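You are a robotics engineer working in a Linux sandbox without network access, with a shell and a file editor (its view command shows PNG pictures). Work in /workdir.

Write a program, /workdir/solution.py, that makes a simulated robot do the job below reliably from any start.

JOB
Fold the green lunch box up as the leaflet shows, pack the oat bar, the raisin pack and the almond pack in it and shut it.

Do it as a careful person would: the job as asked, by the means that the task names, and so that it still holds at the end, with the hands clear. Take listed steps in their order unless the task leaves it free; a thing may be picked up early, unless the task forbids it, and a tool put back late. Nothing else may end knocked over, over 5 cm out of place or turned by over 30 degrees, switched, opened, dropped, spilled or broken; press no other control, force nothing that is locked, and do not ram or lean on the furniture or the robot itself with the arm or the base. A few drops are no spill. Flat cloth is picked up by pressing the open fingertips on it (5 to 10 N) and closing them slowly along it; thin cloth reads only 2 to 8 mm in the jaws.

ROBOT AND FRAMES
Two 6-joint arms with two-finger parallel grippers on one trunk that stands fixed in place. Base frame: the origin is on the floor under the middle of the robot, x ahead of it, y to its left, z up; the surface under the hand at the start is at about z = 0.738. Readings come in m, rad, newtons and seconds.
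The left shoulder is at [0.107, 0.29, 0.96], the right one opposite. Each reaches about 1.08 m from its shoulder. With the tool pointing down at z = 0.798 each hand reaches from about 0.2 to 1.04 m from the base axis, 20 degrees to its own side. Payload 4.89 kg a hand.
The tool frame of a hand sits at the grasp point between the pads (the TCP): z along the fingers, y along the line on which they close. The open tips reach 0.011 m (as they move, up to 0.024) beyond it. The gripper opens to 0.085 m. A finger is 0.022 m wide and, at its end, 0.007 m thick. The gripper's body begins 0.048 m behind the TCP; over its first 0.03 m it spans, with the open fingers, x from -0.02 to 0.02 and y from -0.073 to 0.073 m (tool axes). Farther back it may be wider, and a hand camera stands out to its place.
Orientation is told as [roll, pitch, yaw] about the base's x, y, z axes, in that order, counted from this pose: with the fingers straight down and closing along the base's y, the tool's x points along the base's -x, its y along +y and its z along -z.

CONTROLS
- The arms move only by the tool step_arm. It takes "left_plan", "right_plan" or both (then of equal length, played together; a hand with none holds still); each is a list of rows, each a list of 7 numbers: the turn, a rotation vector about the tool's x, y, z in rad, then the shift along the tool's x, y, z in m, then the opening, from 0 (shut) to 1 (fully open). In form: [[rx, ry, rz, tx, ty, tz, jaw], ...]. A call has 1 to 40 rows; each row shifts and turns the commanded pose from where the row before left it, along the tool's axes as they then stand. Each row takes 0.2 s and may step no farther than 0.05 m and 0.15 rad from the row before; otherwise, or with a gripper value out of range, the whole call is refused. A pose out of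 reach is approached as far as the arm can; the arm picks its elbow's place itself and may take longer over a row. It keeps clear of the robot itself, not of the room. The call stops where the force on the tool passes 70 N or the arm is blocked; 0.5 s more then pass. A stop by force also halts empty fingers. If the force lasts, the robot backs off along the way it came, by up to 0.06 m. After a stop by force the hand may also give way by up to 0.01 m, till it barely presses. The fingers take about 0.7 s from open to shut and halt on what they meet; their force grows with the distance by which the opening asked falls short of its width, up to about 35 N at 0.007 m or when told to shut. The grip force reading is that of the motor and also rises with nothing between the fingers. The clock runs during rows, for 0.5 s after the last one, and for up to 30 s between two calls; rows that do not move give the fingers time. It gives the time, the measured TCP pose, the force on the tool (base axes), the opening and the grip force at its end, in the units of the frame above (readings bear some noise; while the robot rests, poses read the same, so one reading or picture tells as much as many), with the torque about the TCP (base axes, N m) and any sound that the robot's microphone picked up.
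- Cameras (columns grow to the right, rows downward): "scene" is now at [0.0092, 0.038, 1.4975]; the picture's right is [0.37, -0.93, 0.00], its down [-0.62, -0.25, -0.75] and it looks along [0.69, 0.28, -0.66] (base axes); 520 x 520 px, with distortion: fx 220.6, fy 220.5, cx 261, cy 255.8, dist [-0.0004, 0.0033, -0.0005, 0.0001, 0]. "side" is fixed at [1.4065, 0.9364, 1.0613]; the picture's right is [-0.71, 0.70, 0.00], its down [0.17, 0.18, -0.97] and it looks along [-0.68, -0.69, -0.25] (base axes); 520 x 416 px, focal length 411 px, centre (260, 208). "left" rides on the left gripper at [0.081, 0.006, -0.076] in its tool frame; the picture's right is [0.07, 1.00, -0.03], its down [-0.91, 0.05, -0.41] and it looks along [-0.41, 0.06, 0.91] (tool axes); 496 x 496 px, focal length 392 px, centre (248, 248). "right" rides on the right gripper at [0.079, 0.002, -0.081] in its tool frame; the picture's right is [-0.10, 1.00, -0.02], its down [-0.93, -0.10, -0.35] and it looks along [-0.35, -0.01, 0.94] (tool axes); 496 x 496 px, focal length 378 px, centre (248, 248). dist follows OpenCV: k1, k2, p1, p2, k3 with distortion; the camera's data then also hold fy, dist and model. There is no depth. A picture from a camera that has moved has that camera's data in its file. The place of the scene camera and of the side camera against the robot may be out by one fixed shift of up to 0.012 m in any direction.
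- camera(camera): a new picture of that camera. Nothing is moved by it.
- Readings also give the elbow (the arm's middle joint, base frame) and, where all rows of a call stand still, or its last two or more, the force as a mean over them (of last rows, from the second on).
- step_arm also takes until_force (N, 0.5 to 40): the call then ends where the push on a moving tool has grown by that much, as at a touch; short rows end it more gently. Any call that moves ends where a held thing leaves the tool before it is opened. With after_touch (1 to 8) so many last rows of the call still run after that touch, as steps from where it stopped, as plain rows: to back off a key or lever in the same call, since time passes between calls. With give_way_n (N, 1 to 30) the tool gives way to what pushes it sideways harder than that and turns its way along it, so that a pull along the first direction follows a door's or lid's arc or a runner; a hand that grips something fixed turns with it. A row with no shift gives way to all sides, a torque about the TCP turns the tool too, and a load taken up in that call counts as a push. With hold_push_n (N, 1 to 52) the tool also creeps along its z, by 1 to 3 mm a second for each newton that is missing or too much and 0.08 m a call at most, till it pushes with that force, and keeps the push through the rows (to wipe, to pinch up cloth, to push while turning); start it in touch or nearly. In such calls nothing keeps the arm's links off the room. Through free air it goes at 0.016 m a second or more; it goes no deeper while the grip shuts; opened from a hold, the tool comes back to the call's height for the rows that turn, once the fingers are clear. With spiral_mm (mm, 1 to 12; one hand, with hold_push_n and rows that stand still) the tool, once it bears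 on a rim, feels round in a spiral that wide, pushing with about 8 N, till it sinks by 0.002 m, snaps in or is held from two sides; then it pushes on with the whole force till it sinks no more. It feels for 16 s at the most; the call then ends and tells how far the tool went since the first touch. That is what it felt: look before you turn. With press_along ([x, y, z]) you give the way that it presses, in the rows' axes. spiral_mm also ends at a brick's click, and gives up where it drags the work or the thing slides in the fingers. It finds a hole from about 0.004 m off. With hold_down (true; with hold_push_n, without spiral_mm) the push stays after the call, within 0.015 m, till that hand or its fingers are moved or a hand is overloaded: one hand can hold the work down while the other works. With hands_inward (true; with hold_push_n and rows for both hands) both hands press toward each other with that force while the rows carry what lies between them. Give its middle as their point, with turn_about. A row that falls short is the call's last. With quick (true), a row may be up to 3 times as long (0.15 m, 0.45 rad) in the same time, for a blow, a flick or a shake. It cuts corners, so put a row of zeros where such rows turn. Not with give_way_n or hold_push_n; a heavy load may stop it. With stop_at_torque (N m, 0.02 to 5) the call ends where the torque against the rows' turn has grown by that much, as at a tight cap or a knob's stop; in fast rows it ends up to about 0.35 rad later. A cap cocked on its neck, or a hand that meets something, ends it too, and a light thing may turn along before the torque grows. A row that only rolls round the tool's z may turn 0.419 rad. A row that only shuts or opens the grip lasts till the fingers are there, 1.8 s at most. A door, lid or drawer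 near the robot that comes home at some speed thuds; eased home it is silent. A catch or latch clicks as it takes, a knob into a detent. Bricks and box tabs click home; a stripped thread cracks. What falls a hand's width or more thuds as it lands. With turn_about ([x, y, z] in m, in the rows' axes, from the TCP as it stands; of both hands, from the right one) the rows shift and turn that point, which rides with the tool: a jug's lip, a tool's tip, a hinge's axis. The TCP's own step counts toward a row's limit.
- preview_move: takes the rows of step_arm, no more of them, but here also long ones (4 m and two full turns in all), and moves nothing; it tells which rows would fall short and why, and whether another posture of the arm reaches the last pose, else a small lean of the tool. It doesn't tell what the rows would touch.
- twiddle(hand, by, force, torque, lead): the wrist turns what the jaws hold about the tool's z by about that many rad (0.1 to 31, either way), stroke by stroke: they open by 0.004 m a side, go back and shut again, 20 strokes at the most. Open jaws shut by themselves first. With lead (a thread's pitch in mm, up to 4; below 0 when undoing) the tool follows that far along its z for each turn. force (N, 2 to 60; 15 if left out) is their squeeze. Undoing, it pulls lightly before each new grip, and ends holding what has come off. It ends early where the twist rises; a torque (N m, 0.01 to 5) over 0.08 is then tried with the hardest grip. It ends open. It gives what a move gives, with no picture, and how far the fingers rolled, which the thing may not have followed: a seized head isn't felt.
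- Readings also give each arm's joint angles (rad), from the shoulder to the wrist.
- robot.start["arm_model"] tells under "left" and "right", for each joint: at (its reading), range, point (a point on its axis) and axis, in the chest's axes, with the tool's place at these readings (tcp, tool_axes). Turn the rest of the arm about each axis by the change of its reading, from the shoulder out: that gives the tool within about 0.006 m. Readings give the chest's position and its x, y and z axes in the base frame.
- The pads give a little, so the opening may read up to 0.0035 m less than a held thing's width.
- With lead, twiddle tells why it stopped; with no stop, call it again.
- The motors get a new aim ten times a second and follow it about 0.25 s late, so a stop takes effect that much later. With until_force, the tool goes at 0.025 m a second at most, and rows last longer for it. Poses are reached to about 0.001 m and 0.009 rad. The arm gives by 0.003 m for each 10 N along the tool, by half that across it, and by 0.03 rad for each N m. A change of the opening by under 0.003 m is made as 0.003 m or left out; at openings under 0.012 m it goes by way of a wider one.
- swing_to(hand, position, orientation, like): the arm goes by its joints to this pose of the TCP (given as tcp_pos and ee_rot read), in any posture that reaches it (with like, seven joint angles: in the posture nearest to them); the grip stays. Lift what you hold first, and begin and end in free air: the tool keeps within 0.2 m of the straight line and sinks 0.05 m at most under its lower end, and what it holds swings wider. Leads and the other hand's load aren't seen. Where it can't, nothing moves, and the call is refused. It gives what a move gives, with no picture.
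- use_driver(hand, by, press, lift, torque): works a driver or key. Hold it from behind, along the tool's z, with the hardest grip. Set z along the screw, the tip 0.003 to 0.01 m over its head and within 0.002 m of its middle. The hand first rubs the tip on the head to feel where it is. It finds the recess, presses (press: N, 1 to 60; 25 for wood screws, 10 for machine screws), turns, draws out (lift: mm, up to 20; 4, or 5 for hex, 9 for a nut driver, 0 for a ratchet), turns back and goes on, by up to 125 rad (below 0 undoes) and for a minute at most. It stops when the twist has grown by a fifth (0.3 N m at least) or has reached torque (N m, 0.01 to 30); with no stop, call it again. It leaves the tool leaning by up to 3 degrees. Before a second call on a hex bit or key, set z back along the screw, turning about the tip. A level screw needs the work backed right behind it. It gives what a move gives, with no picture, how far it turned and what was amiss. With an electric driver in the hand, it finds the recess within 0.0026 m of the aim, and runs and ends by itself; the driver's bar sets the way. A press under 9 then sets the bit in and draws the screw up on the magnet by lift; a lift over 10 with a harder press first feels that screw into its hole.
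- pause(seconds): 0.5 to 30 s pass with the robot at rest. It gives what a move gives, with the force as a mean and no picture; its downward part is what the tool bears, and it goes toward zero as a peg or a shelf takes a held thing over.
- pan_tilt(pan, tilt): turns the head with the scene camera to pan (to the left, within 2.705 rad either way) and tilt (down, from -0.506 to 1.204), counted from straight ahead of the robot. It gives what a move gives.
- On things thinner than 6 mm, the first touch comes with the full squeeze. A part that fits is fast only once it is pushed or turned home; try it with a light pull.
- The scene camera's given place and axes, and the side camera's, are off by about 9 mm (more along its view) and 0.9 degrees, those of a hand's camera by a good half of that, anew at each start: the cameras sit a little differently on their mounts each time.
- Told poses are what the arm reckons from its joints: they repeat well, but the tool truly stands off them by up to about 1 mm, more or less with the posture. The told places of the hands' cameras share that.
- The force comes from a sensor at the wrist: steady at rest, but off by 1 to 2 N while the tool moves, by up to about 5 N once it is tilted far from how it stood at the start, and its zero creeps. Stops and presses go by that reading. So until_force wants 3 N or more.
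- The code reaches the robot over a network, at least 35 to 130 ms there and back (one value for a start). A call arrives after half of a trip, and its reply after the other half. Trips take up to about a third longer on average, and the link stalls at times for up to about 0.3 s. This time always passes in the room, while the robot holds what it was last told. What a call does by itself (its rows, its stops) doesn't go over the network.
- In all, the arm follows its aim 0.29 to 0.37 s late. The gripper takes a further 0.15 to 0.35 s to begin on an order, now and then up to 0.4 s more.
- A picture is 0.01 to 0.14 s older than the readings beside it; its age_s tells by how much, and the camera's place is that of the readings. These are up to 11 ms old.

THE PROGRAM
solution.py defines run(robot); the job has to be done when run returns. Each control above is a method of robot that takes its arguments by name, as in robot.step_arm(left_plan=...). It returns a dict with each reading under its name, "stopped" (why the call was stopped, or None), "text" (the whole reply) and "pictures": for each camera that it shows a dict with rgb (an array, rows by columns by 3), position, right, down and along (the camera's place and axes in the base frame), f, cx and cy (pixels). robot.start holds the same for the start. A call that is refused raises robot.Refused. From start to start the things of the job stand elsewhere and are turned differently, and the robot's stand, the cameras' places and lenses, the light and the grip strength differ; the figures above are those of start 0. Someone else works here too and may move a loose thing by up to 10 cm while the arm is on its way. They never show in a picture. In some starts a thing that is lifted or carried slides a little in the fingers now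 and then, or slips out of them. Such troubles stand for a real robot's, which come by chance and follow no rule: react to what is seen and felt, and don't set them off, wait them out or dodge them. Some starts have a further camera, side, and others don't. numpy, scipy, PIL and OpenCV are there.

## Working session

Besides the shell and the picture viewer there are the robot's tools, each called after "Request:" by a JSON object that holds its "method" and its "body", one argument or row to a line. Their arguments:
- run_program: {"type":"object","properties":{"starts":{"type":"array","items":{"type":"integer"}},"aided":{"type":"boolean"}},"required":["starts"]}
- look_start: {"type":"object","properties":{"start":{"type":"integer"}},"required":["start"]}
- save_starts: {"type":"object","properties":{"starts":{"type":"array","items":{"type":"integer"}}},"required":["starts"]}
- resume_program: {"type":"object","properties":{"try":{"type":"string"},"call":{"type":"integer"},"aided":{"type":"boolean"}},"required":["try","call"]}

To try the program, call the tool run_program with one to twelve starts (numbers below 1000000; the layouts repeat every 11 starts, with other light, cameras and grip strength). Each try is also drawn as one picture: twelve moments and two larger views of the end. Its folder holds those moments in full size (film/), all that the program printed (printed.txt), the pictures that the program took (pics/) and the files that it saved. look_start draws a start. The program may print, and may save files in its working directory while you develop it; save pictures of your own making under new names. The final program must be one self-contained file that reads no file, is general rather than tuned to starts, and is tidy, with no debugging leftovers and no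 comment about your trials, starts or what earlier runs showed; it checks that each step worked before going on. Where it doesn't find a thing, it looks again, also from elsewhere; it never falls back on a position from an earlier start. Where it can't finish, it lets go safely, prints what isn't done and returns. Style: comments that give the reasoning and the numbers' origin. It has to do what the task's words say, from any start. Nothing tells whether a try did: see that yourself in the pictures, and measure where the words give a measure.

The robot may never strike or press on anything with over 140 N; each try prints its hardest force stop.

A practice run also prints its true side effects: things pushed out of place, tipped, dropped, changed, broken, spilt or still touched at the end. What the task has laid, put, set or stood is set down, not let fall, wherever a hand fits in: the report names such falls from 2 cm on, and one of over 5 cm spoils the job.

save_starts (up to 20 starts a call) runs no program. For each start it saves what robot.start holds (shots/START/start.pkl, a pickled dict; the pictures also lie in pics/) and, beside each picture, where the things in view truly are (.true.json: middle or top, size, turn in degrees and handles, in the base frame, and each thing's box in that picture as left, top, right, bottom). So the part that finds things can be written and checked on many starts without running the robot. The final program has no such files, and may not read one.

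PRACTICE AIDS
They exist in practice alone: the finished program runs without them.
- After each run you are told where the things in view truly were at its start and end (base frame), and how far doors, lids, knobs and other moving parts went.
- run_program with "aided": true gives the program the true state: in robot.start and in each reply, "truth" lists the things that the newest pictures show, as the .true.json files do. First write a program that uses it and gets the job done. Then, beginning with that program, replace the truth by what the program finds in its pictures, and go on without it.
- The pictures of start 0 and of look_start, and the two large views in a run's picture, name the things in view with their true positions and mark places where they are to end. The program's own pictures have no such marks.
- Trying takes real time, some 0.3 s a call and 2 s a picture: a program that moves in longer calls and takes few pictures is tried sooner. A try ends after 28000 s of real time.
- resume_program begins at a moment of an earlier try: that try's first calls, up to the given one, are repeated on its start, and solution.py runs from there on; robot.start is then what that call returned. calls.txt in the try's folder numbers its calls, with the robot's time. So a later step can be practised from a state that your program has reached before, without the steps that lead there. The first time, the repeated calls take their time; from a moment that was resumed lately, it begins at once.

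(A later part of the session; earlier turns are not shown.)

Request:
{"method": "run_program", "body": {
  "starts": [120,121,122,123,124,125,126,127,128,129,130,135],
  "aided": false
}}

```text
start 120: the program ran to its end; ended at 1522 s after 581 calls; force stops 0; side effects: none; picture: runs/063_start120/film.png
truly, at the start (base frame, m): green lunch box middle [0.734, 0.398, 0.741], turned -106.0 degrees; oat bar middle [0.906, 0.584, 0.747], turned 79.0 degrees; green lunch box inside top [0.738, 0.397, 0.742], turned -106.0 degrees; raisin pack middle [1.115, 0.498, 0.747], turned 68.0 degrees; almond pack middle [0.585, 0.069, 0.747], turned -93.0 degrees; green lunch box right inner wall middle [0.685, 0.225, 0.741], turned to -0.0 degrees (shut 90.0, open 0.0); green lunch box front wall middle [0.656, 0.42, 0.74], turned to -0.0 degrees (shut 90.0, open 0.0); green lunch box right wall top middle [0.694, 0.254, 0.741], turned to -0.0 degrees (shut 90.0, open 0.0); green lunch box right front ear middle [0.627, 0.313, 0.741], turned to 0.0 degrees (shut 90.0, open 0.0); green lunch box left front ear middle [0.688, 0.526, 0.74], turned to 0.0 degrees (shut 90.0, open 0.0); green lunch box right outer wall middle [0.702, 0.284, 0.741], turned to 0.0 degrees (shut 90.0, open 0.0); green lunch box right back ear middle [0.781, 0.269, 0.741], turned to -0.0 degrees (shut 90.0, open 0.0)
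truly, at the end (base frame, m): green lunch box middle [0.524, 0.021, 0.74], turned -81.0 degrees; oat bar middle [0.529, 0.015, 0.765], turned 129.0 degrees; green lunch box inside top [0.528, 0.021, 0.742], turned -81.0 degrees; raisin pack middle [0.522, 0.055, 0.75], turned 8.0 degrees; almond pack middle [0.535, -0.011, 0.75], turned -171.0 degrees; green lunch box left wall top middle [0.511, 0.107, 0.795], turned to 91.1 degrees (shut 90.0, open 0.0); green lunch box left outer wall middle [0.511, 0.111, 0.768], turned to 89.5 degrees (shut 90.0, open 0.0); green lunch box left front ear middle [0.481, 0.103, 0.767], turned to 89.5 degrees (shut 90.0, open 0.0); green lunch box left lid wing middle [0.513, 0.098, 0.773], turned to 92.5 degrees (shut 90.0, open 0.0); green lunch box left inner wall middle [0.512, 0.104, 0.768], turned to 88.1 degrees (shut 90.0, open 0.0); green lunch box left back ear middle [0.541, 0.112, 0.766], turned to 89.5 degrees (shut 90.0, open 0.0); green lunch box right wall top middle [0.538, -0.066, 0.796], turned to 88.0 degrees (shut 90.0, open 0.0)
truly, parts that move: green lunch box right inner wall turns from 90 (shut) to 0 (open) degrees: -0 at the start, -0 to 109 on the way, 91.2 at the end; green lunch box front wall turns from 90 (shut) to 0 (open) degrees: -0 at the start, -0 to 139 on the way, 89.1 at the end; green lunch box right wall top turns from 90 (shut) to 0 (open) degrees: -0 at the start, -0 to 98.7 on the way, 88 at the end; green lunch box right front ear turns from 90 (shut) to 0 (open) degrees: 0 at the start, -8.8 to 141.5 on the way, 89.5 at the end; green lunch box left front ear turns from 90 (shut) to 0 (open) degrees: 0 at the start, -8.8 to 150.6 on the way, 89.5 at the end; green lunch box right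 outer wall turns from 90 (shut) to 0 (open) degrees: 0 at the start, 0 to 90.4 on the way, 89.5 at the end; green lunch box right back ear turns from 90 (shut) to 0 (open) degrees: -0 at the start, -21.4 to 142.3 on the way, 89.5 at the end; green lunch box back wall turns from 90 (shut) to 0 (open) degrees: -0 at the start, -0 to 145.4 on the way, 91.3 at the end

start 121: the program ran to its end; ended at 1680 s after 620 calls; force stops 0; side effects: none; picture: runs/063_start121/film.png
truly, at the start (base frame, m): green lunch box middle [0.788, 0.311, 0.739], turned -148.0 degrees; oat bar middle [1.1, 0.37, 0.746], turned -80.0 degrees; green lunch box inside top [0.79, 0.307, 0.741], turned -148.0 degrees; raisin pack middle [0.569, 0.049, 0.745], turned 63.0 degrees; almond pack middle [0.989, 0.563, 0.745], turned -96.0 degrees; green lunch box right front ear middle [0.652, 0.32, 0.739], turned to 0.0 degrees (shut 90.0, open 0.0); green lunch box front wall middle [0.745, 0.38, 0.739], turned to -0.0 degrees (shut 90.0, open 0.0); green lunch box right inner wall middle [0.636, 0.216, 0.739], turned to -0.0 degrees (shut 90.0, open 0.0); green lunch box right wall top middle [0.662, 0.232, 0.739], turned to -0.0 degrees (shut 90.0, open 0.0); green lunch box right outer wall middle [0.688, 0.248, 0.739], turned to 0.0 degrees (shut 90.0, open 0.0); green lunch box right lid wing middle [0.79, 0.12, 0.739], turned to 0.0 degrees (shut 90.0, open 0.0); green lunch box right back ear middle [0.737, 0.184, 0.739], turned to -0.0 degrees (shut 90.0, open 0.0); green lunch box left front ear middle [0.84, 0.438, 0.739], turned to 0.0 degrees (shut 90.0, open 0.0); green lunch box lid middle [0.874, 0.174, 0.739], turned to 0.0 degrees (shut 90.0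, open 0.0); green lunch box tuck flap middle [0.914, 0.109, 0.739], turned to 0.0 degrees (shut 90.0, open 0.0); green lunch box back wall middle [0.831, 0.242, 0.739], turned to -0.0 degrees (shut 90.0, open 0.0)
truly, at the end (base frame, m): green lunch box middle [0.544, -0.017, 0.739], turned -109.0 degrees; oat bar middle [0.543, -0.019, 0.764], turned -80.0 degrees; green lunch box inside top [0.548, -0.018, 0.741], turned -109.0 degrees; raisin pack middle [0.538, -0.046, 0.748], turned -20.0 degrees; almond pack middle [0.561, 0.013, 0.748], turned -20.0 degrees; green lunch box right wall top middle [0.515, -0.099, 0.794], turned to 91.5 degrees (shut 90.0, open 0.0); green lunch box right outer wall middle [0.514, -0.102, 0.767], turned to 89.5 degrees (shut 90.0, open 0.0); green lunch box right front ear middle [0.486, -0.089, 0.766], turned to 89.5 degrees (shut 90.0, open 0.0); green lunch box right lid wing middle [0.518, -0.09, 0.772], turned to 93.8 degrees (shut 90.0, open 0.0); green lunch box right inner wall middle [0.516, -0.096, 0.767], turned to 87.8 degrees (shut 90.0, open 0.0); green lunch box right back ear middle [0.543, -0.109, 0.765], turned to 89.5 degrees (shut 90.0, open 0.0); green lunch box left wall top middle [0.573, 0.066, 0.794], turned to 89.9 degrees (shut 90.0, open 0.0)
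truly, parts that move: green lunch box right front ear turns from 90 (shut) to 0 (open) degrees: 0 at the start, -7.6 to 141.7 on the way, 89.5 at the end; green lunch box front wall turns from 90 (shut) to 0 (open) degrees: -0 at the start, -0 to 138.4 on the way, 89.1 at the end; green lunch box right inner wall turns from 90 (shut) to 0 (open) degrees: -0 at the start, -0 to 109 on the way, 87.8 at the end; green lunch box right wall top turns from 90 (shut) to 0 (open) degrees: -0 at the start, -0 to 98.1 on the way, 91.5 at the end; green lunch box right outer wall turns from 90 (shut) to 0 (open) degrees: 0 at the start, 0 to 90.5 on the way, 89.5 at the end; green lunch box right lid wing turns from 90 (shut) to 0 (open) degrees: 0 at the start, 0 to 169.8 on the way, 93.8 at the end; green lunch box right back ear turns from 90 (shut) to 0 (open) degrees: -0 at the start, -24.4 to 141.2 on the way, 89.5 at the end; green lunch box left front ear turns from 90 (shut) to 0 (open) degrees: 0 at the start, -7.6 to 140.3 on the way, 89.5 at the end

start 122: the program ran to its end; ended at 1604 s after 596 calls; force stops 0; side effects: none; picture: runs/063_start122/film.png
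truly, at the start (base frame, m): green lunch box middle [0.736, 0.367, 0.738], turned -155.0 degrees; oat bar middle [0.895, 0.695, 0.744], turned 116.0 degrees; green lunch box inside top [0.737, 0.363, 0.739], turned -155.0 degrees; raisin pack middle [0.98, 0.481, 0.745], turned -92.0 degrees; almond pack middle [0.448, 0.119, 0.744], turned 104.0 degrees; green lunch box right front ear middle [0.601, 0.393, 0.738], turned to 0.0 degrees (shut 90.0, open 0.0); green lunch box right inner wall middle [0.572, 0.292, 0.738], turned to -0.0 degrees (shut 90.0, open 0.0); green lunch box front wall middle [0.702, 0.44, 0.738], turned to -0.0 degrees (shut 90.0, open 0.0); green lunch box right lid wing middle [0.713, 0.178, 0.738], turned to 0.0 degrees (shut 90.0, open 0.0); green lunch box right back ear middle [0.668, 0.248, 0.738], turned to -0.0 degrees (shut 90.0, open 0.0); green lunch box right wall top middle [0.6, 0.304, 0.738], turned to -0.0 degrees (shut 90.0, open 0.0); green lunch box right outer wall middle [0.628, 0.317, 0.738], turned to 0.0 degrees (shut 90.0, open 0.0)
truly, at the end (base frame, m): green lunch box middle [0.522, 0.005, 0.738], turned -82.0 degrees; oat bar middle [0.529, -0.001, 0.763], turned 128.0 degrees; green lunch box inside top [0.526, 0.005, 0.739], turned -82.0 degrees; raisin pack middle [0.527, -0.025, 0.748], turned -172.0 degrees; almond pack middle [0.52, 0.04, 0.747], turned -172.0 degrees; green lunch box left wall top middle [0.51, 0.092, 0.793], turned to 91.1 degrees (shut 90.0, open 0.0); green lunch box right wall top middle [0.534, -0.082, 0.793], turned to 90.7 degrees (shut 90.0, open 0.0); green lunch box left outer wall middle [0.51, 0.095, 0.765], turned to 89.5 degrees (shut 90.0, open 0.0); green lunch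 box left front ear middle [0.48, 0.088, 0.764], turned to 89.5 degrees (shut 90.0, open 0.0); green lunch box left inner wall middle [0.511, 0.088, 0.766], turned to 88.2 degrees (shut 90.0, open 0.0); green lunch box left lid wing middle [0.512, 0.082, 0.771], turned to 95.4 degrees (shut 90.0, open 0.0); green lunch box right front ear middle [0.503, -0.086, 0.764], turned to 89.5 degrees (shut 90.0, open 0.0); green lunch box left back ear middle [0.54, 0.096, 0.763], turned to 89.5 degrees (shut 90.0, open 0.0); green lunch box right outer wall middle [0.534, -0.085, 0.765], turned to 89.5 degrees (shut 90.0, open 0.0); green lunch box right lid wing middle [0.533, -0.072, 0.771], turned to 95.4 degrees (shut 90.0, open 0.0); green lunch box right inner wall middle [0.533, -0.078, 0.766], turned to 88.6 degrees (shut 90.0, open 0.0)
truly, parts that move: green lunch box right front ear turns from 90 (shut) to 0 (open) degrees: 0 at the start, -10.6 to 143.6 on the way, 89.5 at the end; green lunch box right inner wall turns from 90 (shut) to 0 (open) degrees: -0 at the start, -0 to 109.8 on the way, 88.6 at the end; green lunch box front wall turns from 90 (shut) to 0 (open) degrees: -0 at the start, -0 to 139.8 on the way, 89.1 at the end; green lunch box right lid wing turns from 90 (shut) to 0 (open) degrees: 0 at the start, 0 to 172 on the way, 95.4 at the end; green lunch box right back ear turns from 90 (shut) to 0 (open) degrees: -0 at the start, -23.3 to 134.9 on the way, 89.5 at the end; green lunch box right wall top turns from 90 (shut) to 0 (open) degrees: -0 at the start, -0 to 98.6 on the way, 90.7 at the end; green lunch box right outer wall turns from 90 (shut) to 0 (open) degrees: 0 at the start, 0 to 90.4 on the way, 89.5 at the end; green lunch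 box back wall turns from 90 (shut) to 0 (open) degrees: -0 at the start, -0 to 146.1 on the way, 91.3 at the end

start 123: the program ran to its end; ended at 1500 s after 548 calls; force stops 0; side effects: none; picture: runs/063_start123/film.png
truly, at the start (base frame, m): green lunch box middle [0.748, -0.289, 0.735], turned 14.0 degrees; oat bar middle [0.508, -0.226, 0.741], turned 10.0 degrees; green lunch box inside top [0.747, -0.285, 0.736], turned 14.0 degrees; raisin pack middle [1.031, -0.336, 0.741], turned -141.0 degrees; almond pack middle [0.48, -0.329, 0.74], turned -47.0 degrees; green lunch box tuck flap middle [0.692, -0.058, 0.734], turned to 0.0 degrees (shut 90.0, open 0.0); green lunch box lid middle [0.71, -0.132, 0.734], turned to 0.0 degrees (shut 90.0, open 0.0); green lunch box left lid wing middle [0.613, -0.155, 0.734], turned to 0.0 degrees (shut 90.0, open 0.0); green lunch box right lid wing middle [0.806, -0.108, 0.734], turned to 0.0 degrees (shut 90.0, open 0.0); green lunch box left inner wall middle [0.573, -0.332, 0.735], turned to -0.0 degrees (shut 90.0, open 0.0); leaflet middle [0.969, 0.084, 0.866], turned -9.0 degrees; green lunch box back wall middle [0.728, -0.21, 0.734], turned to -0.0 degrees (shut 90.0, open 0.0); green lunch box left back ear middle [0.621, -0.237, 0.734], turned to 0.0 degrees (shut 90.0, open 0.0); green lunch box left wall top middle [0.603, -0.324, 0.735], turned to -0.0 degrees (shut 90.0, open 0.0); green lunch box right back ear middle [0.837, -0.185, 0.734], turned to -0.0 degrees (shut 90.0, open 0.0); green lunch box left front ear middle [0.659, -0.393, 0.735], turned to 0.0 degrees (shut 90.0, open 0.0)
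truly, at the end (base frame, m): green lunch box middle [0.546, -0.195, 0.734], turned -69.0 degrees; oat bar middle [0.405, -0.375, 0.741], turned 20.0 degrees; green lunch box inside top [0.549, -0.194, 0.736], turned -69.0 degrees; raisin pack middle [1.031, -0.336, 0.741], turned -141.0 degrees; almond pack middle [0.33, -0.211, 0.74], turned 20.0 degrees; green lunch box tuck flap middle [0.605, -0.173, 0.909], turned to 56.1 degrees (shut 90.0, open 0.0); green lunch box right lid wing middle [0.619, -0.25, 0.846], turned to 95.5 degrees (shut 90.0, open 0.0); green lunch box right wall top middle [0.577, -0.277, 0.79], turned to 89.7 degrees (shut 90.0, open 0.0); green lunch box lid middle [0.608, -0.171, 0.84], turned to -13.0 degrees (shut 90.0, open 0.0); green lunch box right front ear middle [0.549, -0.288, 0.761], turned to 89.5 degrees (shut 90.0, open 0.0); green lunch box front wall middle [0.495, -0.215, 0.762], turned to 89.9 degrees (shut 90.0, open 0.0); green lunch box left lid wing middle [0.562, -0.106, 0.846], turned to 95.6 degrees (shut 90.0, open 0.0); green lunch box right inner wall middle [0.576, -0.274, 0.763], turned to 89.5 degrees (shut 90.0, open 0.0); green lunch box right outer wall middle [0.579, -0.28, 0.762], turned to 89.5 degrees (shut 90.0, open 0.0); green lunch box right back ear middle [0.606, -0.266, 0.761], turned to 89.5 degrees (shut 90.0, open 0.0); green lunch box left wall top middle [0.514, -0.114, 0.789], turned to 91.1 degrees (shut 90.0, open 0.0)
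truly, parts that move: green lunch box tuck flap turns from 90 (shut) to 0 (open) degrees: 0 at the start, 0 to 115.8 on the way, 56.1 at the end; green lunch box lid turns from 90 (shut) to 0 (open) degrees: 0 at the start, -13 to 17.2 on the way, -13 at the end; green lunch box left lid wing turns from 90 (shut) to 0 (open) degrees: 0 at the start, 0 to 172 on the way, 95.6 at the end; green lunch box right lid wing turns from 90 (shut) to 0 (open) degrees: 0 at the start, 0 to 172 on the way, 95.5 at the end; green lunch box left inner wall turns from 90 (shut) to 0 (open) degrees: -0 at the start, -0 to 109.2 on the way, 88.2 at the end; green lunch box back wall turns from 90 (shut) to 0 (open) degrees: -0 at the start, -0 to 145.7 on the way, 89.2 at the end; green lunch box left back ear turns from 90 (shut) to 0 (open) degrees: 0 at the start, -22.4 to 142.1 on the way, 89.5 at the end; green lunch box left wall top turns from 90 (shut) to 0 (open) degrees: -0 at the start, -0 to 95.5 on the way, 91.1 at the end

start 124: the program ran to its end; ended at 1683 s after 637 calls; force stops 0; side effects: none; picture: runs/063_start124/film.png
truly, at the start (base frame, m): green lunch box middle [0.76, -0.322, 0.737], turned -3.0 degrees; oat bar middle [0.578, -0.046, 0.744], turned 111.0 degrees; green lunch box inside top [0.761, -0.318, 0.739], turned -3.0 degrees; raisin pack middle [0.494, -0.141, 0.744], turned -176.0 degrees; almond pack middle [1.115, -0.377, 0.744], turned 0.0 degrees; green lunch box left front ear middle [0.646, -0.397, 0.737], turned to 0.0 degrees (shut 90.0, open 0.0); green lunch box left inner wall middle [0.581, -0.313, 0.737], turned to -0.0 degrees (shut 90.0, open 0.0); green lunch box left wall top middle [0.611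, -0.315, 0.737], turned to -0.0 degrees (shut 90.0, open 0.0); leaflet middle [0.868, 0.122, 0.868], turned 13.0 degrees; green lunch box left outer wall middle [0.642, -0.316, 0.737], turned to 0.0 degrees (shut 90.0, open 0.0); green lunch box left lid wing middle [0.669, -0.155, 0.737], turned to 0.0 degrees (shut 90.0, open 0.0); green lunch box tuck flap middle [0.772, -0.084, 0.737], turned to 0.0 degrees (shut 90.0, open 0.0); green lunch box front wall middle [0.757, -0.403, 0.737], turned to -0.0 degrees (shut 90.0, open 0.0); green lunch box left back ear middle [0.653, -0.236, 0.737], turned to 0.0 degrees (shut 90.0, open 0.0); green lunch box lid middle [0.768, -0.16, 0.737], turned to 0.0 degrees (shut 90.0, open 0.0)
truly, at the end (base frame, m): green lunch box middle [0.515, -0.2, 0.737], turned -69.0 degrees; oat bar middle [0.522, -0.209, 0.764], turned 141.0 degrees; green lunch box inside top [0.519, -0.199, 0.738], turned -69.0 degrees; raisin pack middle [0.504, -0.168, 0.747], turned -159.0 degrees; almond pack middle [0.53, -0.228, 0.747], turned 21.0 degrees; green lunch box right wall top middle [0.547, -0.283, 0.792], turned to 90.6 degrees (shut 90.0, open 0.0); green lunch box right front ear middle [0.518, -0.293, 0.763], turned to 89.5 degrees (shut 90.0, open 0.0); green lunch box right lid wing middle [0.543, -0.274, 0.771], turned to 93.7 degrees (shut 90.0, open 0.0); green lunch box right outer wall middle [0.548, -0.286, 0.765], turned to 89.5 degrees (shut 90.0, open 0.0); green lunch box right inner wall middle [0.545, -0.279, 0.765], turned to 88.6 degrees (shut 90.0, open 0.0); green lunch box lid middle [0.516, -0.2, 0.791], turned to 89.4 degrees (shut 90.0, open 0.0); green lunch box tuck flap middle [0.467, -0.219, 0.767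], turned to 90.1 degrees (shut 90.0, open 0.0); green lunch box front wall middle [0.465, -0.22, 0.764], turned to 89.1 degrees (shut 90.0, open 0.0); green lunch box right back ear middle [0.574, -0.272, 0.763], turned to 89.5 degrees (shut 90.0, open 0.0); green lunch box left wall top middle [0.484, -0.118, 0.792], turned to 91.1 degrees (shut 90.0, open 0.0); green lunch box back wall middle [0.565, -0.182, 0.765], turned to 91.2 degrees (shut 90.0, open 0.0)
truly, parts that move: green lunch box left front ear turns from 90 (shut) to 0 (open) degrees: 0 at the start, -8.4 to 140 on the way, 89.5 at the end; green lunch box left inner wall turns from 90 (shut) to 0 (open) degrees: -0 at the start, -0 to 109.7 on the way, 88.2 at the end; green lunch box left wall top turns from 90 (shut) to 0 (open) degrees: -0 at the start, -0 to 97.8 on the way, 91.1 at the end; green lunch box left outer wall turns from 90 (shut) to 0 (open) degrees: 0 at the start, 0 to 90.5 on the way, 89.5 at the end; green lunch box left lid wing turns from 90 (shut) to 0 (open) degrees: 0 at the start, -0.7 to 168.3 on the way, 92.5 at the end; green lunch box tuck flap turns from 90 (shut) to 0 (open) degrees: 0 at the start, 0 to 117.5 on the way, 90.1 at the end; green lunch box front wall turns from 90 (shut) to 0 (open) degrees: -0 at the start, -0 to 138.8 on the way, 89.1 at the end; green lunch box left back ear turns from 90 (shut) to 0 (open) degrees: 0 at the start, -22.9 to 140.7 on the way, 89.5 at the end

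start 125: the program ran to its end; ended at 1613 s after 598 calls; force stops 0; side effects: none; picture: runs/063_start125/film.png
truly, at the start (base frame, m): green lunch box middle [0.739, 0.381, 0.739], turned -141.0 degrees; oat bar middle [0.623, 0.13, 0.745], turned -39.0 degrees; green lunch box inside top [0.741, 0.378, 0.74], turned -141.0 degrees; raisin pack middle [1.096, 0.502, 0.746], turned 5.0 degrees; almond pack middle [0.843, 0.581, 0.745], turned 169.0 degrees; green lunch box right front ear middle [0.602, 0.373, 0.739], turned to 0.0 degrees (shut 90.0, open 0.0); green lunch box right inner wall middle [0.6, 0.267, 0.739], turned to -0.0 degrees (shut 90.0, open 0.0); green lunch box right wall top middle [0.623, 0.287, 0.739], turned to -0.0 degrees (shut 90.0, open 0.0); green lunch box right outer wall middle [0.647, 0.306, 0.739], turned to 0.0 degrees (shut 90.0, open 0.0); green lunch box front wall middle [0.687, 0.444, 0.739], turned to -0.0 degrees (shut 90.0, open 0.0); green lunch box right lid wing middle [0.765, 0.192, 0.739], turned to 0.0 degrees (shut 90.0, open 0.0); green lunch box right back ear middle [0.704, 0.249, 0.739], turned to -0.0 degrees (shut 90.0, open 0.0)
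truly, at the end (base frame, m): green lunch box middle [0.539, 0.066, 0.739], turned -120.0 degrees; oat bar middle [0.548, 0.072, 0.765], turned 29.0 degrees; green lunch box inside top [0.543, 0.064, 0.74], turned -120.0 degrees; raisin pack middle [0.523, 0.04, 0.749], turned -30.0 degrees; almond pack middle [0.56, 0.089, 0.748], turned 150.0 degrees; green lunch box left wall top middle [0.583, 0.142, 0.794], turned to 89.0 degrees (shut 90.0, open 0.0); green lunch box left front ear middle [0.557, 0.157, 0.765], turned to 89.5 degrees (shut 90.0, open 0.0); green lunch box left lid wing middle [0.579, 0.133, 0.771], turned to 94.9 degrees (shut 90.0, open 0.0); green lunch box left outer wall middle [0.585, 0.145, 0.766], turned to 89.5 degrees (shut 90.0, open 0.0); green lunch box left inner wall middle [0.581, 0.139, 0.767], turned to 90.2 degrees (shut 90.0, open 0.0); green lunch box front wall middle [0.492, 0.094, 0.766], turned to 89.2 degrees (shut 90.0, open 0.0); green lunch box tuck flap middle [0.495, 0.092, 0.765], turned to 88.3 degrees (shut 90.0, open 0.0); green lunch box lid middle [0.54, 0.066, 0.791], turned to 91.2 degrees (shut 90.0, open 0.0)
truly, parts that move: green lunch box right front ear turns from 90 (shut) to 0 (open) degrees: 0 at the start, -6.9 to 142 on the way, 89.5 at the end; green lunch box right inner wall turns from 90 (shut) to 0 (open) degrees: -0 at the start, -0 to 109.3 on the way, 88 at the end; green lunch box right wall top turns from 90 (shut) to 0 (open) degrees: -0 at the start, -0 to 98.6 on the way, 91.3 at the end; green lunch box right outer wall turns from 90 (shut) to 0 (open) degrees: 0 at the start, 0 to 90.5 on the way, 89.5 at the end; green lunch box front wall turns from 90 (shut) to 0 (open)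 degrees: -0 at the start, -0 to 138 on the way, 89.2 at the end; green lunch box right lid wing turns from 90 (shut) to 0 (open) degrees: 0 at the start, 0 to 172 on the way, 95.2 at the end; green lunch box right back ear turns from 90 (shut) to 0 (open) degrees: -0 at the start, -21.5 to 141.5 on the way, 89.5 at the end; green lunch box back wall turns from 90 (shut) to 0 (open) degrees: -0 at the start, -0 to 145.4 on the way, 91.3 at the end

start 126: the program ran to its end; ended at 1625 s after 597 calls; force stops 0; side effects: none; picture: runs/063_start126/film.png
truly, at the start (base frame, m): green lunch box middle [0.795, 0.272, 0.738], turned -157.0 degrees; oat bar middle [1.002, 0.504, 0.745], turned 103.0 degrees; green lunch box inside top [0.796, 0.268, 0.74], turned -157.0 degrees; raisin pack middle [1.08, 0.343, 0.745], turned 20.0 degrees; almond pack middle [0.543, 0.075, 0.745], turned 142.0 degrees; green lunch box right lid wing middle [0.765, 0.084, 0.738], turned to 0.0 degrees (shut 90.0, open 0.0); green lunch box right back ear middle [0.723, 0.155, 0.738], turned to -0.0 degrees (shut 90.0, open 0.0); green lunch box right inner wall middle [0.629, 0.203, 0.738], turned to -0.0 degrees (shut 90.0, open 0.0); green lunch box right front ear middle [0.661, 0.303, 0.738], turned to 0.0 degrees (shut 90.0, open 0.0); green lunch box right wall top middle [0.657, 0.215, 0.738], turned to -0.0 degrees (shut 90.0, open 0.0); green lunch box tuck flap middle [0.886, 0.052, 0.738], turned to 0.0 degrees (shut 90.0, open 0.0); green lunch box right outer wall middle [0.685, 0.226, 0.738], turned to 0.0 degrees (shut 90.0, open 0.0); green lunch box lid middle [0.857, 0.123, 0.738], turned to 0.0 degrees (shut 90.0, open 0.0); green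 lunch box back wall middle [0.826, 0.196, 0.738], turned to -0.0 degrees (shut 90.0, open 0.0); green lunch box front wall middle [0.764, 0.347, 0.738], turned to -0.0 degrees (shut 90.0, open 0.0)
truly, at the end (base frame, m): green lunch box middle [0.567, -0.006, 0.738], turned -111.0 degrees; oat bar middle [0.569, -0.015, 0.764], turned 100.0 degrees; green lunch box inside top [0.571, -0.007, 0.739], turned -111.0 degrees; raisin pack middle [0.559, -0.034, 0.748], turned -21.0 degrees; almond pack middle [0.582, 0.02, 0.748], turned 159.0 degrees; green lunch box right wall top middle [0.536, -0.088, 0.793], turned to 91.5 degrees (shut 90.0, open 0.0); green lunch box right outer wall middle [0.535, -0.091, 0.766], turned to 89.5 degrees (shut 90.0, open 0.0); green lunch box right front ear middle [0.507, -0.077, 0.764], turned to 89.5 degrees (shut 90.0, open 0.0); green lunch box right lid wing middle [0.54, -0.079, 0.771], turned to 93.6 degrees (shut 90.0, open 0.0); green lunch box right inner wall middle [0.537, -0.084, 0.766], turned to 87.7 degrees (shut 90.0, open 0.0); green lunch box right back ear middle [0.564, -0.099, 0.764], turned to 89.5 degrees (shut 90.0, open 0.0)
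truly, parts that move: green lunch box right lid wing turns from 90 (shut) to 0 (open) degrees: 0 at the start, 0 to 169.5 on the way, 93.6 at the end; green lunch box right back ear turns from 90 (shut) to 0 (open) degrees: -0 at the start, -22.7 to 139.8 on the way, 89.5 at the end; green lunch box right inner wall turns from 90 (shut) to 0 (open) degrees: -0 at the start, -0 to 109.1 on the way, 87.7 at the end; green lunch box right front ear turns from 90 (shut) to 0 (open) degrees: 0 at the start, -5.1 to 144 on the way, 89.5 at the end; green lunch box right wall top turns from 90 (shut) to 0 (open) degrees: -0 at the start, -0 to 99.1 on the way, 91.5 at the end; green lunch box tuck flap turns from 90 (shut) to 0 (open) degrees: 0 at the start, 0 to 112.6 on the way, 89 at the end; green lunch box right outer wall turns from 90 (shut) to 0 (open) degrees: 0 at the start, 0 to 90.5 on the way, 89.5 at the end; green lunch box lid turns from 90 (shut) to 0 (open) degrees: 0 at the start, -12.2 to 90.6 on the way, 90.6 at the end

start 127: the program ran to its end; ended at 1604 s after 609 calls; force stops 0; side effects: none; picture: runs/063_start127/film.png
truly, at the start (base frame, m): green lunch box middle [0.747, 0.312, 0.736], turned -113.0 degrees; oat bar middle [0.682, 0.021, 0.742], turned 63.0 degrees; green lunch box inside top [0.751, 0.311, 0.738], turned -113.0 degrees; raisin pack middle [1.116, 0.354, 0.742], turned -32.0 degrees; almond pack middle [0.919, 0.584, 0.743], turned -125.0 degrees; green lunch box right inner wall middle [0.678, 0.147, 0.736], turned to -0.0 degrees (shut 90.0, open 0.0); green lunch box right wall top middle [0.689, 0.175, 0.736], turned to -0.0 degrees (shut 90.0, open 0.0); green lunch box left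 front ear middle [0.716, 0.446, 0.736], turned to 0.0 degrees (shut 90.0, open 0.0); green lunch box right outer wall middle [0.701, 0.203, 0.736], turned to 0.0 degrees (shut 90.0, open 0.0); green lunch box front wall middle [0.672, 0.344, 0.736], turned to -0.0 degrees (shut 90.0, open 0.0); green lunch box right front ear middle [0.63, 0.241, 0.736], turned to 0.0 degrees (shut 90.0, open 0.0); green lunch box right back ear middle [0.778, 0.179, 0.736], turned to -0.0 degrees (shut 90.0, open 0.0); green lunch box left outer wall middle [0.793, 0.422, 0.736], turned to 0.0 degrees (shut 90.0, open 0.0)
truly, at the end (base frame, m): green lunch box middle [0.543, -0.083, 0.736], turned -64.0 degrees; oat bar middle [0.54, -0.087, 0.761], turned 86.0 degrees; green lunch box inside top [0.547, -0.082, 0.738], turned -64.0 degrees; raisin pack middle [0.56, -0.112, 0.745], turned 26.0 degrees; almond pack middle [0.53, -0.05, 0.746], turned -154.0 degrees; green lunch box right wall top middle [0.582, -0.162, 0.791], turned to 90.8 degrees (shut 90.0, open 0.0); green lunch box right front ear middle [0.554, -0.175, 0.763], turned to 89.5 degrees (shut 90.0, open 0.0); green lunch box right lid wing middle [0.578, -0.153, 0.769], turned to 94.9 degrees (shut 90.0, open 0.0); green lunch box right outer wall middle [0.583, -0.165, 0.764], turned to 89.5 degrees (shut 90.0, open 0.0); green lunch box right inner wall middle [0.58, -0.159, 0.764], turned to 88.5 degrees (shut 90.0, open 0.0); green lunch box front wall middle [0.495, -0.107, 0.764], turned to 89.1 degrees (shut 90.0, open 0.0); green lunch box tuck flap middle [0.497, -0.106, 0.763], turned to 88.4 degrees (shut 90.0, open 0.0); green lunch box lid middle [0.544, -0.083, 0.789], turned to 91.2 degrees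 (shut 90.0, open 0.0); green lunch box right back ear middle [0.609, -0.149, 0.762], turned to 89.5 degrees (shut 90.0, open 0.0)
truly, parts that move: green lunch box right inner wall turns from 90 (shut) to 0 (open) degrees: -0 at the start, -0 to 110 on the way, 88.5 at the end; green lunch box right wall top turns from 90 (shut) to 0 (open) degrees: -0 at the start, -0 to 98.7 on the way, 90.8 at the end; green lunch box left front ear turns from 90 (shut) to 0 (open) degrees: 0 at the start, -6.2 to 141.7 on the way, 89.5 at the end; green lunch box right outer wall turns from 90 (shut) to 0 (open) degrees: 0 at the start, 0 to 90.4 on the way, 89.5 at the end; green lunch box front wall turns from 90 (shut) to 0 (open) degrees: -0 at the start, -0 to 137.7 on the way, 89.1 at the end; green lunch box right front ear turns from 90 (shut) to 0 (open) degrees: 0 at the start, -6.2 to 141.5 on the way, 89.5 at the end; green lunch box right back ear turns from 90 (shut) to 0 (open) degrees: -0 at the start, -24.9 to 142.4 on the way, 89.5 at the end; green lunch box left outer wall turns from 90 (shut) to 0 (open) degrees: 0 at the start, 0 to 90.5 on the way, 89.5 at the end

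start 128: the program ran to its end; ended at 1538 s after 581 calls; force stops 0; side effects: none; picture: runs/063_start128/film.png
truly, at the start (base frame, m): green lunch box middle [0.779, 0.308, 0.749], turned -112.0 degrees; oat bar middle [1.02, 0.473, 0.756], turned 14.0 degrees; green lunch box inside top [0.783, 0.306, 0.75], turned -112.0 degrees; raisin pack middle [0.679, -0.115, 0.754], turned -180.0 degrees; almond pack middle [1.061, 0.389, 0.755], turned -12.0 degrees; green lunch box right inner wall middle [0.712, 0.141, 0.749], turned to -0.0 degrees (shut 90.0, open 0.0); green lunch box right wall top middle [0.723, 0.169, 0.749], turned to -0.0 degrees (shut 90.0, open 0.0); green lunch box right front ear middle [0.663, 0.235, 0.748], turned to 0.0 degrees (shut 90.0, open 0.0); green lunch box right outer wall middle [0.735, 0.198, 0.749], turned to 0.0 degrees (shut 90.0, open 0.0); green lunch box left front ear middle [0.746, 0.44, 0.748], turned to 0.0 degrees (shut 90.0, open 0.0); green lunch box right back ear middle [0.812, 0.175, 0.749], turned to -0.0 degrees (shut 90.0, open 0.0); green lunch box front wall middle [0.704, 0.338, 0.748], turned to -0.0 degrees (shut 90.0, open 0.0); green lunch box left outer wall middle [0.824, 0.417, 0.749], turned to 0.0 degrees (shut 90.0, open 0.0); green lunch box left wall top middle [0.835, 0.446, 0.749], turned to -0.0 degrees (shut 90.0, open 0.0); green lunch box left inner wall middle [0.847, 0.474, 0.749], turned to -0.0 degrees (shut 90.0, open 0.0); green lunch box right lid wing middle [0.893, 0.155, 0.748], turned to 0.0 degrees (shut 90.0, open 0.0)
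truly, at the end (base frame, m): green lunch box middle [0.569, -0.04, 0.748], turned -110.0 degrees; oat bar middle [0.571, -0.051, 0.775], turned -79.0 degrees; green lunch box inside top [0.573, -0.041, 0.75], turned -110.0 degrees; raisin pack middle [0.563, -0.071, 0.757], turned 160.0 degrees; almond pack middle [0.581, -0.009, 0.758], turned -20.0 degrees; green lunch box right wall top middle [0.539, -0.122, 0.803], turned to 91.3 degrees (shut 90.0, open 0.0); green lunch box right outer wall middle [0.538, -0.125, 0.776], turned to 89.5 degrees (shut 90.0, open 0.0); green lunch box right front ear middle [0.511, -0.112, 0.775], turned to 89.5 degrees (shut 90.0, open 0.0); green lunch box right lid wing middle [0.543, -0.113, 0.781], turned to 95.1 degrees (shut 90.0, open 0.0); green lunch box right inner wall middle [0.541, -0.119, 0.776], turned to 88.0 degrees (shut 90.0, open 0.0); green lunch box right back ear middle [0.568, -0.132, 0.774], turned to 89.5 degrees (shut 90.0, open 0.0)
truly, parts that move: green lunch box right inner wall turns from 90 (shut) to 0 (open) degrees: -0 at the start, -0 to 109.8 on the way, 88 at the end; green lunch box right wall top turns from 90 (shut) to 0 (open) degrees: -0 at the start, -0 to 99.2 on the way, 91.3 at the end; green lunch box right front ear turns from 90 (shut) to 0 (open) degrees: 0 at the start, -6.5 to 137.5 on the way, 89.5 at the end; green lunch box right outer wall turns from 90 (shut) to 0 (open) degrees: 0 at the start, 0 to 90.5 on the way, 89.5 at the end; green lunch box left front ear turns from 90 (shut) to 0 (open) degrees: 0 at the start, -6.5 to 143.9 on the way, 89.5 at the end; green lunch box right back ear turns from 90 (shut) to 0 (open) degrees: -0 at the start, -23.6 to 138.8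 on the way, 89.5 at the end; green lunch box front wall turns from 90 (shut) to 0 (open) degrees: -0 at the start, -0 to 137.8 on the way, 89.1 at the end; green lunch box left outer wall turns from 90 (shut) to 0 (open) degrees: 0 at the start, 0 to 90.4 on the way, 89.5 at the end

start 129: the program ran to its end; ended at 1587 s after 600 calls; force stops 1, the hardest at 74 N; side effects: none; picture: runs/063_start129/film.png
truly, at the start (base frame, m): green lunch box middle [0.769, 0.359, 0.732], turned -143.0 degrees; oat bar middle [0.643, 0.081, 0.738], turned 9.0 degrees; green lunch box inside top [0.771, 0.356, 0.734], turned -143.0 degrees; raisin pack middle [1.047, 0.438, 0.738], turned -19.0 degrees; almond pack middle [0.865, 0.653, 0.738], turned -110.0 degrees; bagged loaf middle [0.736, -0.21, 0.894], turned -115.0 degrees; green lunch box right inner wall middle [0.624, 0.252, 0.732], turned to -0.0 degrees (shut 90.0, open 0.0); green lunch box right wall top middle [0.649, 0.27, 0.732], turned to -0.0 degrees (shut 90.0, open 0.0); green lunch box right back ear middle [0.727, 0.229, 0.732], turned to -0.0 degrees (shut 90.0, open 0.0); green lunch box right front ear middle [0.632, 0.358, 0.732], turned to 0.0 degrees (shut 90.0, open 0.0); green lunch box right lid wing middle [0.785, 0.17, 0.732], turned to 0.0 degrees (shut 90.0, open 0.0); green lunch box right outer wall middle [0.673, 0.289, 0.732], turned to 0.0 degrees (shut 90.0, open 0.0); green lunch box front wall middle [0.72, 0.425, 0.732], turned to -0.0 degrees (shut 90.0, open 0.0)
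truly, at the end (base frame, m): green lunch box middle [0.514, 0.104, 0.732], turned -113.0 degrees; oat bar middle [0.52, 0.115, 0.757], turned 37.0 degrees; green lunch box inside top [0.518, 0.103, 0.734], turned -113.0 degrees; raisin pack middle [0.507, 0.072, 0.741], turned -22.0 degrees; almond pack middle [0.53, 0.132, 0.741], turned 157.0 degrees; green lunch box left wall top middle [0.548, 0.185, 0.787], turned to 89.0 degrees (shut 90.0, open 0.0); green lunch box left front ear middle [0.52, 0.197, 0.759], turned to 89.5 degrees (shut 90.0, open 0.0); green lunch box left lid wing middle [0.544, 0.176, 0.766], turned to 94.7 degrees (shut 90.0, open 0.0); green lunch box left outer wall middle [0.549, 0.188, 0.76], turned to 89.5 degrees (shut 90.0, open 0.0); green lunch box left inner wall middle [0.547, 0.181, 0.76], turned to 90.2 degrees (shut 90.0, open 0.0); bagged loaf middle [0.736, -0.21, 0.894], turned -115.0 degrees; green lunch box lid middle [0.515, 0.104, 0.786], turned to 89.9 degrees (shut 90.0, open 0.0); green lunch box tuck flap middle [0.467, 0.124, 0.761], turned to 89.7 degrees (shut 90.0, open 0.0); green lunch box front wall middle [0.464, 0.125, 0.759], turned to 89.2 degrees (shut 90.0, open 0.0); green lunch box left back ear middle [0.576, 0.173, 0.758], turned to 89.5 degrees (shut 90.0, open 0.0)
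truly, parts that move: green lunch box right inner wall turns from 90 (shut) to 0 (open) degrees: -0 at the start, -0 to 109 on the way, 87.8 at the end; green lunch box right wall top turns from 90 (shut) to 0 (open) degrees: -0 at the start, -0 to 99 on the way, 91.4 at the end; green lunch box right back ear turns from 90 (shut) to 0 (open) degrees: -0 at the start, -24.3 to 142.3 on the way, 89.5 at the end; green lunch box right front ear turns from 90 (shut) to 0 (open) degrees: 0 at the start, -6.9 to 142.1 on the way, 89.5 at the end; green lunch box right lid wing turns from 90 (shut) to 0 (open) degrees: 0 at the start, 0 to 172 on the way, 94.8 at the end; green lunch box right outer wall turns from 90 (shut) to 0 (open) degrees: 0 at the start, 0 to 90.5 on the way, 89.5 at the end; green lunch box front wall turns from 90 (shut) to 0 (open) degrees: -0 at the start, -0 to 138.1 on the way, 89.2 at the end; green lunch box back wall turns from 90 (shut) to 0 (open) degrees: -0 at the start, -0 to 146.4 on the way, 91.2 at the end

start 130: the program ran to its end; ended at 1618 s after 592 calls; force stops 0; side effects: none; picture: runs/063_start130/film.png
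truly, at the start (base frame, m): green lunch box middle [0.783, 0.165, 0.736], turned -157.0 degrees; oat bar middle [1.022, 0.145, 0.743], turned 20.0 degrees; green lunch box inside top [0.784, 0.162, 0.738], turned -157.0 degrees; raisin pack middle [0.553, 0.0, 0.742], turned 170.0 degrees; almond pack middle [1.034, 0.311, 0.743], turned -87.0 degrees; green lunch box right lid wing middle [0.753, -0.023, 0.736], turned to 0.0 degrees (shut 90.0, open 0.0); green lunch box right back ear middle [0.711, 0.049, 0.736], turned to -0.0 degrees (shut 90.0, open 0.0); green lunch box right inner wall middle [0.617, 0.096, 0.736], turned to -0.0 degrees (shut 90.0, open 0.0); green lunch box right wall top middle [0.645, 0.108, 0.736], turned to -0.0 degrees (shut 90.0, open 0.0); green lunch box right outer wall middle [0.674, 0.12, 0.736], turned to 0.0 degrees (shut 90.0, open 0.0); green lunch box lid middle [0.845, 0.016, 0.736], turned to 0.0 degrees (shut 90.0, open 0.0); green lunch box tuck flap middle [0.874, -0.054, 0.736], turned to 0.0 degrees (shut 90.0, open 0.0); green lunch box back wall middle [0.814, 0.09, 0.736], turned to -0.0 degrees (shut 90.0, open 0.0); green lunch box front wall middle [0.752, 0.24, 0.736], turned to -0.0 degrees (shut 90.0, open 0.0); green lunch box right front ear middle [0.65, 0.197, 0.736], turned to 0.0 degrees (shut 90.0, open 0.0); green lunch box left front ear middle [0.855, 0.282, 0.736], turned to 0.0 degrees (shut 90.0, open 0.0)
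truly, at the end (base frame, m): green lunch box middle [0.558, -0.057, 0.736], turned -109.0 degrees; oat bar middle [0.557, -0.062, 0.762], turned -79.0 degrees; green lunch box inside top [0.562, -0.058, 0.738], turned -109.0 degrees; raisin pack middle [0.552, -0.086, 0.745], turned 161.0 degrees; almond pack middle [0.572, -0.026, 0.746], turned -19.0 degrees; green lunch box right wall top middle [0.53, -0.14, 0.791], turned to 88.9 degrees (shut 90.0, open 0.0); green lunch box right outer wall middle [0.529, -0.143, 0.764], turned to 89.5 degrees (shut 90.0, open 0.0); green lunch box right front ear middle [0.501, -0.13, 0.763], turned to 89.5 degrees (shut 90.0, open 0.0); green lunch box right lid wing middle [0.533, -0.131, 0.769], turned to 93.9 degrees (shut 90.0, open 0.0); green lunch box right inner wall middle [0.531, -0.136, 0.765], turned to 90.3 degrees (shut 90.0, open 0.0); green lunch box right back ear middle [0.558, -0.15, 0.762], turned to 89.5 degrees (shut 90.0, open 0.0)
truly, parts that move: green lunch box right lid wing turns from 90 (shut) to 0 (open) degrees: 0 at the start, 0 to 170.1 on the way, 93.9 at the end; green lunch box right back ear turns from 90 (shut) to 0 (open) degrees: -0 at the start, -20.4 to 142.2 on the way, 89.5 at the end; green lunch box right inner wall turns from 90 (shut) to 0 (open) degrees: -0 at the start, -0 to 108.8 on the way, 90.3 at the end; green lunch box right wall top turns from 90 (shut) to 0 (open) degrees: -0 at the start, -0 to 99.2 on the way, 88.9 at the end; green lunch box right outer wall turns from 90 (shut) to 0 (open) degrees: 0 at the start, 0 to 90.5 on the way, 89.5 at the end; green lunch box lid turns from 90 (shut) to 0 (open) degrees: 0 at the start, -12 to 91.1 on the way, 91.1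 at the end; green lunch box tuck flap turns from 90 (shut) to 0 (open) degrees: 0 at the start, 0 to 114.6 on the way, 88.4 at the end; green lunch box back wall turns from 90 (shut) to 0 (open) degrees: -0 at the start, -0 to 145 on the way, 91.3 at the end

start 135: the program ran to its end; ended at 1689 s after 632 calls; force stops 0; side effects: none; picture: runs/063_start135/film.png
truly, at the start (base frame, m): green lunch box middle [0.76, -0.322, 0.737], turned -3.0 degrees; oat bar middle [0.578, -0.046, 0.744], turned 111.0 degrees; green lunch box inside top [0.761, -0.318, 0.739], turned -3.0 degrees; raisin pack middle [0.494, -0.141, 0.744], turned -176.0 degrees; almond pack middle [1.115, -0.377, 0.744], turned 0.0 degrees; leaflet middle [0.868, 0.122, 0.868], turned 13.0 degrees; green lunch box tuck flap middle [0.772, -0.084, 0.737], turned to 0.0 degrees (shut 90.0, open 0.0); green lunch box left lid wing middle [0.669, -0.155, 0.737], turned to 0.0 degrees (shut 90.0, open 0.0); green lunch box left front ear middle [0.646, -0.397, 0.737], turned to 0.0 degrees (shut 90.0, open 0.0); green lunch box left inner wall middle [0.581, -0.313, 0.737], turned to -0.0 degrees (shut 90.0, open 0.0); green lunch box lid middle [0.768, -0.16, 0.737], turned to 0.0 degrees (shut 90.0, open 0.0); green lunch box left wall top middle [0.611, -0.315, 0.737], turned to -0.0 degrees (shut 90.0, open 0.0); green lunch box left outer wall middle [0.642, -0.316, 0.737], turned to 0.0 degrees (shut 90.0, open 0.0); green lunch box left back ear middle [0.653, -0.236, 0.737], turned to 0.0 degrees (shut 90.0, open 0.0); green lunch box front wall middle [0.757, -0.403, 0.737], turned to -0.0 degrees (shut 90.0, open 0.0); green lunch box right lid wing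 middle [0.868, -0.164, 0.737], turned to 0.0 degrees (shut 90.0, open 0.0)
truly, at the end (base frame, m): green lunch box middle [0.523, -0.2, 0.737], turned -65.0 degrees; oat bar middle [0.529, -0.206, 0.764], turned -35.0 degrees; green lunch box inside top [0.527, -0.198, 0.738], turned -65.0 degrees; raisin pack middle [0.511, -0.167, 0.747], turned -155.0 degrees; almond pack middle [0.539, -0.227, 0.747], turned 25.0 degrees; green lunch box right wall top middle [0.56, -0.279, 0.792], turned to 90.9 degrees (shut 90.0, open 0.0); green lunch box right front ear middle [0.532, -0.292, 0.763], turned to 89.5 degrees (shut 90.0, open 0.0); green lunch box right lid wing middle [0.556, -0.27, 0.77], turned to 95.0 degrees (shut 90.0, open 0.0); green lunch box right outer wall middle [0.562, -0.282, 0.765], turned to 89.5 degrees (shut 90.0, open 0.0); green lunch box right inner wall middle [0.559, -0.276, 0.765], turned to 88.4 degrees (shut 90.0, open 0.0); green lunch box front wall middle [0.474, -0.223, 0.764], turned to 89.2 degrees (shut 90.0, open 0.0); green lunch box lid middle [0.523, -0.2, 0.79], turned to 90.9 degrees (shut 90.0, open 0.0); green lunch box tuck flap middle [0.477, -0.222, 0.764], turned to 88.7 degrees (shut 90.0, open 0.0); green lunch box right back ear middle [0.587, -0.267, 0.763], turned to 89.5 degrees (shut 90.0, open 0.0); green lunch box left wall top middle [0.486, -0.12, 0.792], turned to 91.3 degrees (shut 90.0, open 0.0); green lunch box back wall middle [0.571, -0.177, 0.765], turned to 91.3 degrees (shut 90.0, open 0.0)
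truly, parts that move: green lunch box tuck flap turns from 90 (shut) to 0 (open) degrees: 0 at the start, 0 to 115.4 on the way, 88.7 at the end; green lunch box left lid wing turns from 90 (shut) to 0 (open) degrees: 0 at the start, 0 to 170.1 on the way, 93.7 at the end; green lunch box left front ear turns from 90 (shut) to 0 (open) degrees: 0 at the start, -6.2 to 149 on the way, 89.5 at the end; green lunch box left inner wall turns from 90 (shut) to 0 (open) degrees: -0 at the start, -0 to 109.8 on the way, 88 at the end; green lunch box lid turns from 90 (shut) to 0 (open) degrees: 0 at the start, -12.6 to 90.9 on the way, 90.9 at the end; green lunch box left wall top turns from 90 (shut) to 0 (open) degrees: -0 at the start, -0 to 95.4 on the way, 91.3 at the end; green lunch box left outer wall turns from 90 (shut) to 0 (open) degrees: 0 at the start, 0 to 90.5 on the way, 89.5 at the end; green lunch box left back ear turns from 90 (shut) to 0 (open) degrees: 0 at the start, -25.3 to 141.4 on the way, 89.5 at the end
```

```bash
cd /workdir && cp -r src src_063; for d in runs/063_*; do echo "== $d"; grep -h '!!\|>>\|Trace' $d/log.txt | grep -v "heard: click" | cut -c1-190; done; tail -22 runs/063_start123/log.txt | cut -c1-150; grep -B3 -A4 "passed its" runs/063_start129/log.txt | cut -c1-120; head -1 runs/063_start129/log.txt
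```

```text
== runs/063_start120
== runs/063_start121
== runs/063_start122
== runs/063_start123
   >> 509 ['left hand out of reach, approached as far as the arm can: row 16 (row 16: the arm would meet the other arm; sh']
!! pack the almond pack: the arm stopped: out of reach
   >> 514 ['left hand out of reach, approached as far as the arm can: row 16 (row 16: the arm would meet the other arm; sh']
!! pack the almond pack: the arm stopped: out of reach
   >> 519 ['left hand out of reach, approached as far as the arm can: row 16 (row 16: the arm would meet the other arm; sh']
!! pack the almond pack: the arm stopped: out of reach
   >> 524 ['left hand out of reach, approached as far as the arm can: row 16 (row 16: the arm would meet the other arm; sh']
!! pack the almond pack: the arm stopped: out of reach
   >> 529 ['left hand out of reach, approached as far as the arm can: row 16 (row 16: the arm would meet the other arm; sh']
!! pack the almond pack: the arm stopped: out of reach
   >> 534 ['left hand out of reach, approached as far as the arm can: row 16 (row 16: the arm would meet the other arm; sh']
!! pack the almond pack: the arm stopped: out of reach
   >> 539 ['left hand out of reach, approached as far as the arm can: row 16 (row 16: the arm would meet the other arm; sh']
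!! pack the almond pack: the arm stopped: out of reach
   >> 544 ['left hand out of reach, approached as far as the arm can: row 16 (row 16: the arm would meet the other arm; sh']
!! pack the almond pack: the arm stopped: out of reach
!! Giving up, as could not pack the almond pack. Not done: pack the snacks, shut the lid.
== runs/063_start124
== runs/063_start125
!! set the almond pack aside: the fingers shut without the almond pack
== runs/063_start126
== runs/063_start127
!! set the oat bar aside: the fingers shut without the oat bar
== runs/063_start128
== runs/063_start129
   >> 347 ['stopped in row 40 (left hand): the force on the tool passed its limit at 74 N (the readings are from after the']
!! roll the left side in: the arm stopped: stopped in row 40 (left hand): the force on the tool passed its limit at 74 N (the readings are from after the stop); the commanded pose is now the
== runs/063_start130
== runs/063_start135
!! pack the almond pack: the arm stopped: out of reach
517 alm box -63,-207,16 yaw 89 s0.92 q0.97 
   >> 519 ['left hand out of reach, approached as far as the arm can: row 16 (row 16: the arm would meet the other arm; sh']
!! pack the almond pack: the arm stopped: out of reach
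522 alm box -64,-206,16 yaw 89 s0.92 q0.96 
   >> 524 ['left hand out of reach, approached as far as the arm can: row 16 (row 16: the arm would meet the other arm; sh']
!! pack the almond pack: the arm stopped: out of reach
527 alm box -63,-206,16 yaw 89 s0.92 q0.96 
   >> 529 ['left hand out of reach, approached as far as the arm can: row 16 (row 16: the arm would meet the other arm; sh']
!! pack the almond pack: the arm stopped: out of reach
532 alm box -63,-207,16 yaw 89 s0.92 q0.97 
   >> 534 ['left hand out of reach, approached as far as the arm can: row 16 (row 16: the arm would meet the other arm; sh']
!! pack the almond pack: the arm stopped: out of reach
537 alm box -64,-207,16 yaw 89 s0.92 q0.96 
   >> 539 ['left hand out of reach, approached as far as the arm can: row 16 (row 16: the arm would meet the other arm; sh']
!! pack the almond pack: the arm stopped: out of reach
542 alm box -63,-206,16 yaw 89 s0.92 q0.96 
   >> 544 ['left hand out of reach, approached as far as the arm can: row 16 (row 16: the arm would meet the other arm; sh']
!! pack the almond pack: the arm stopped: out of reach
547 alm box -63,-207,16 yaw 89 s0.92 q0.97 
!! Giving up, as could not pack the almond pack. Not done: pack the snacks, shut the lid.
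end 548 calls 1500.4 s; real 1706 cpu 124
294 fit4 q0.96 mv 1,0,0 low=36
315 fit4 q0.96 mv -1,0,-0 rwt=2 riw=22
334 fit4 q0.96 mv 0,0,0 row=34
   >> 347 ['stopped in row 40 (left hand): the force on the tool passed its limit at 74 N (the readings are from after t
!! roll the left side in: the arm stopped: stopped in row 40 (left hand): the force on the tool passed its limit at 74 N
357 fit4 q0.96 mv 0,1,-0 bw=85 low=42 lwt=15 liw=11
380 fit4 q0.96 mv 2,2,-1 fw=90 low=90 lwt=90 liw=88
   >> 382 ['heard: click, click']
391 fit4 q0.95 mv -0,0,-0 low=90 lwt=94 liw=94
place 2 24 [528.  108.  730.6] -110 ear:26,49 side:57,57 roll:57,48 wing:57,24 flap:24,-55 back:27,-55 push:26,-55 front:57,33 lid:38,57 tuck:57,57 look:57,57,51,57 None
```

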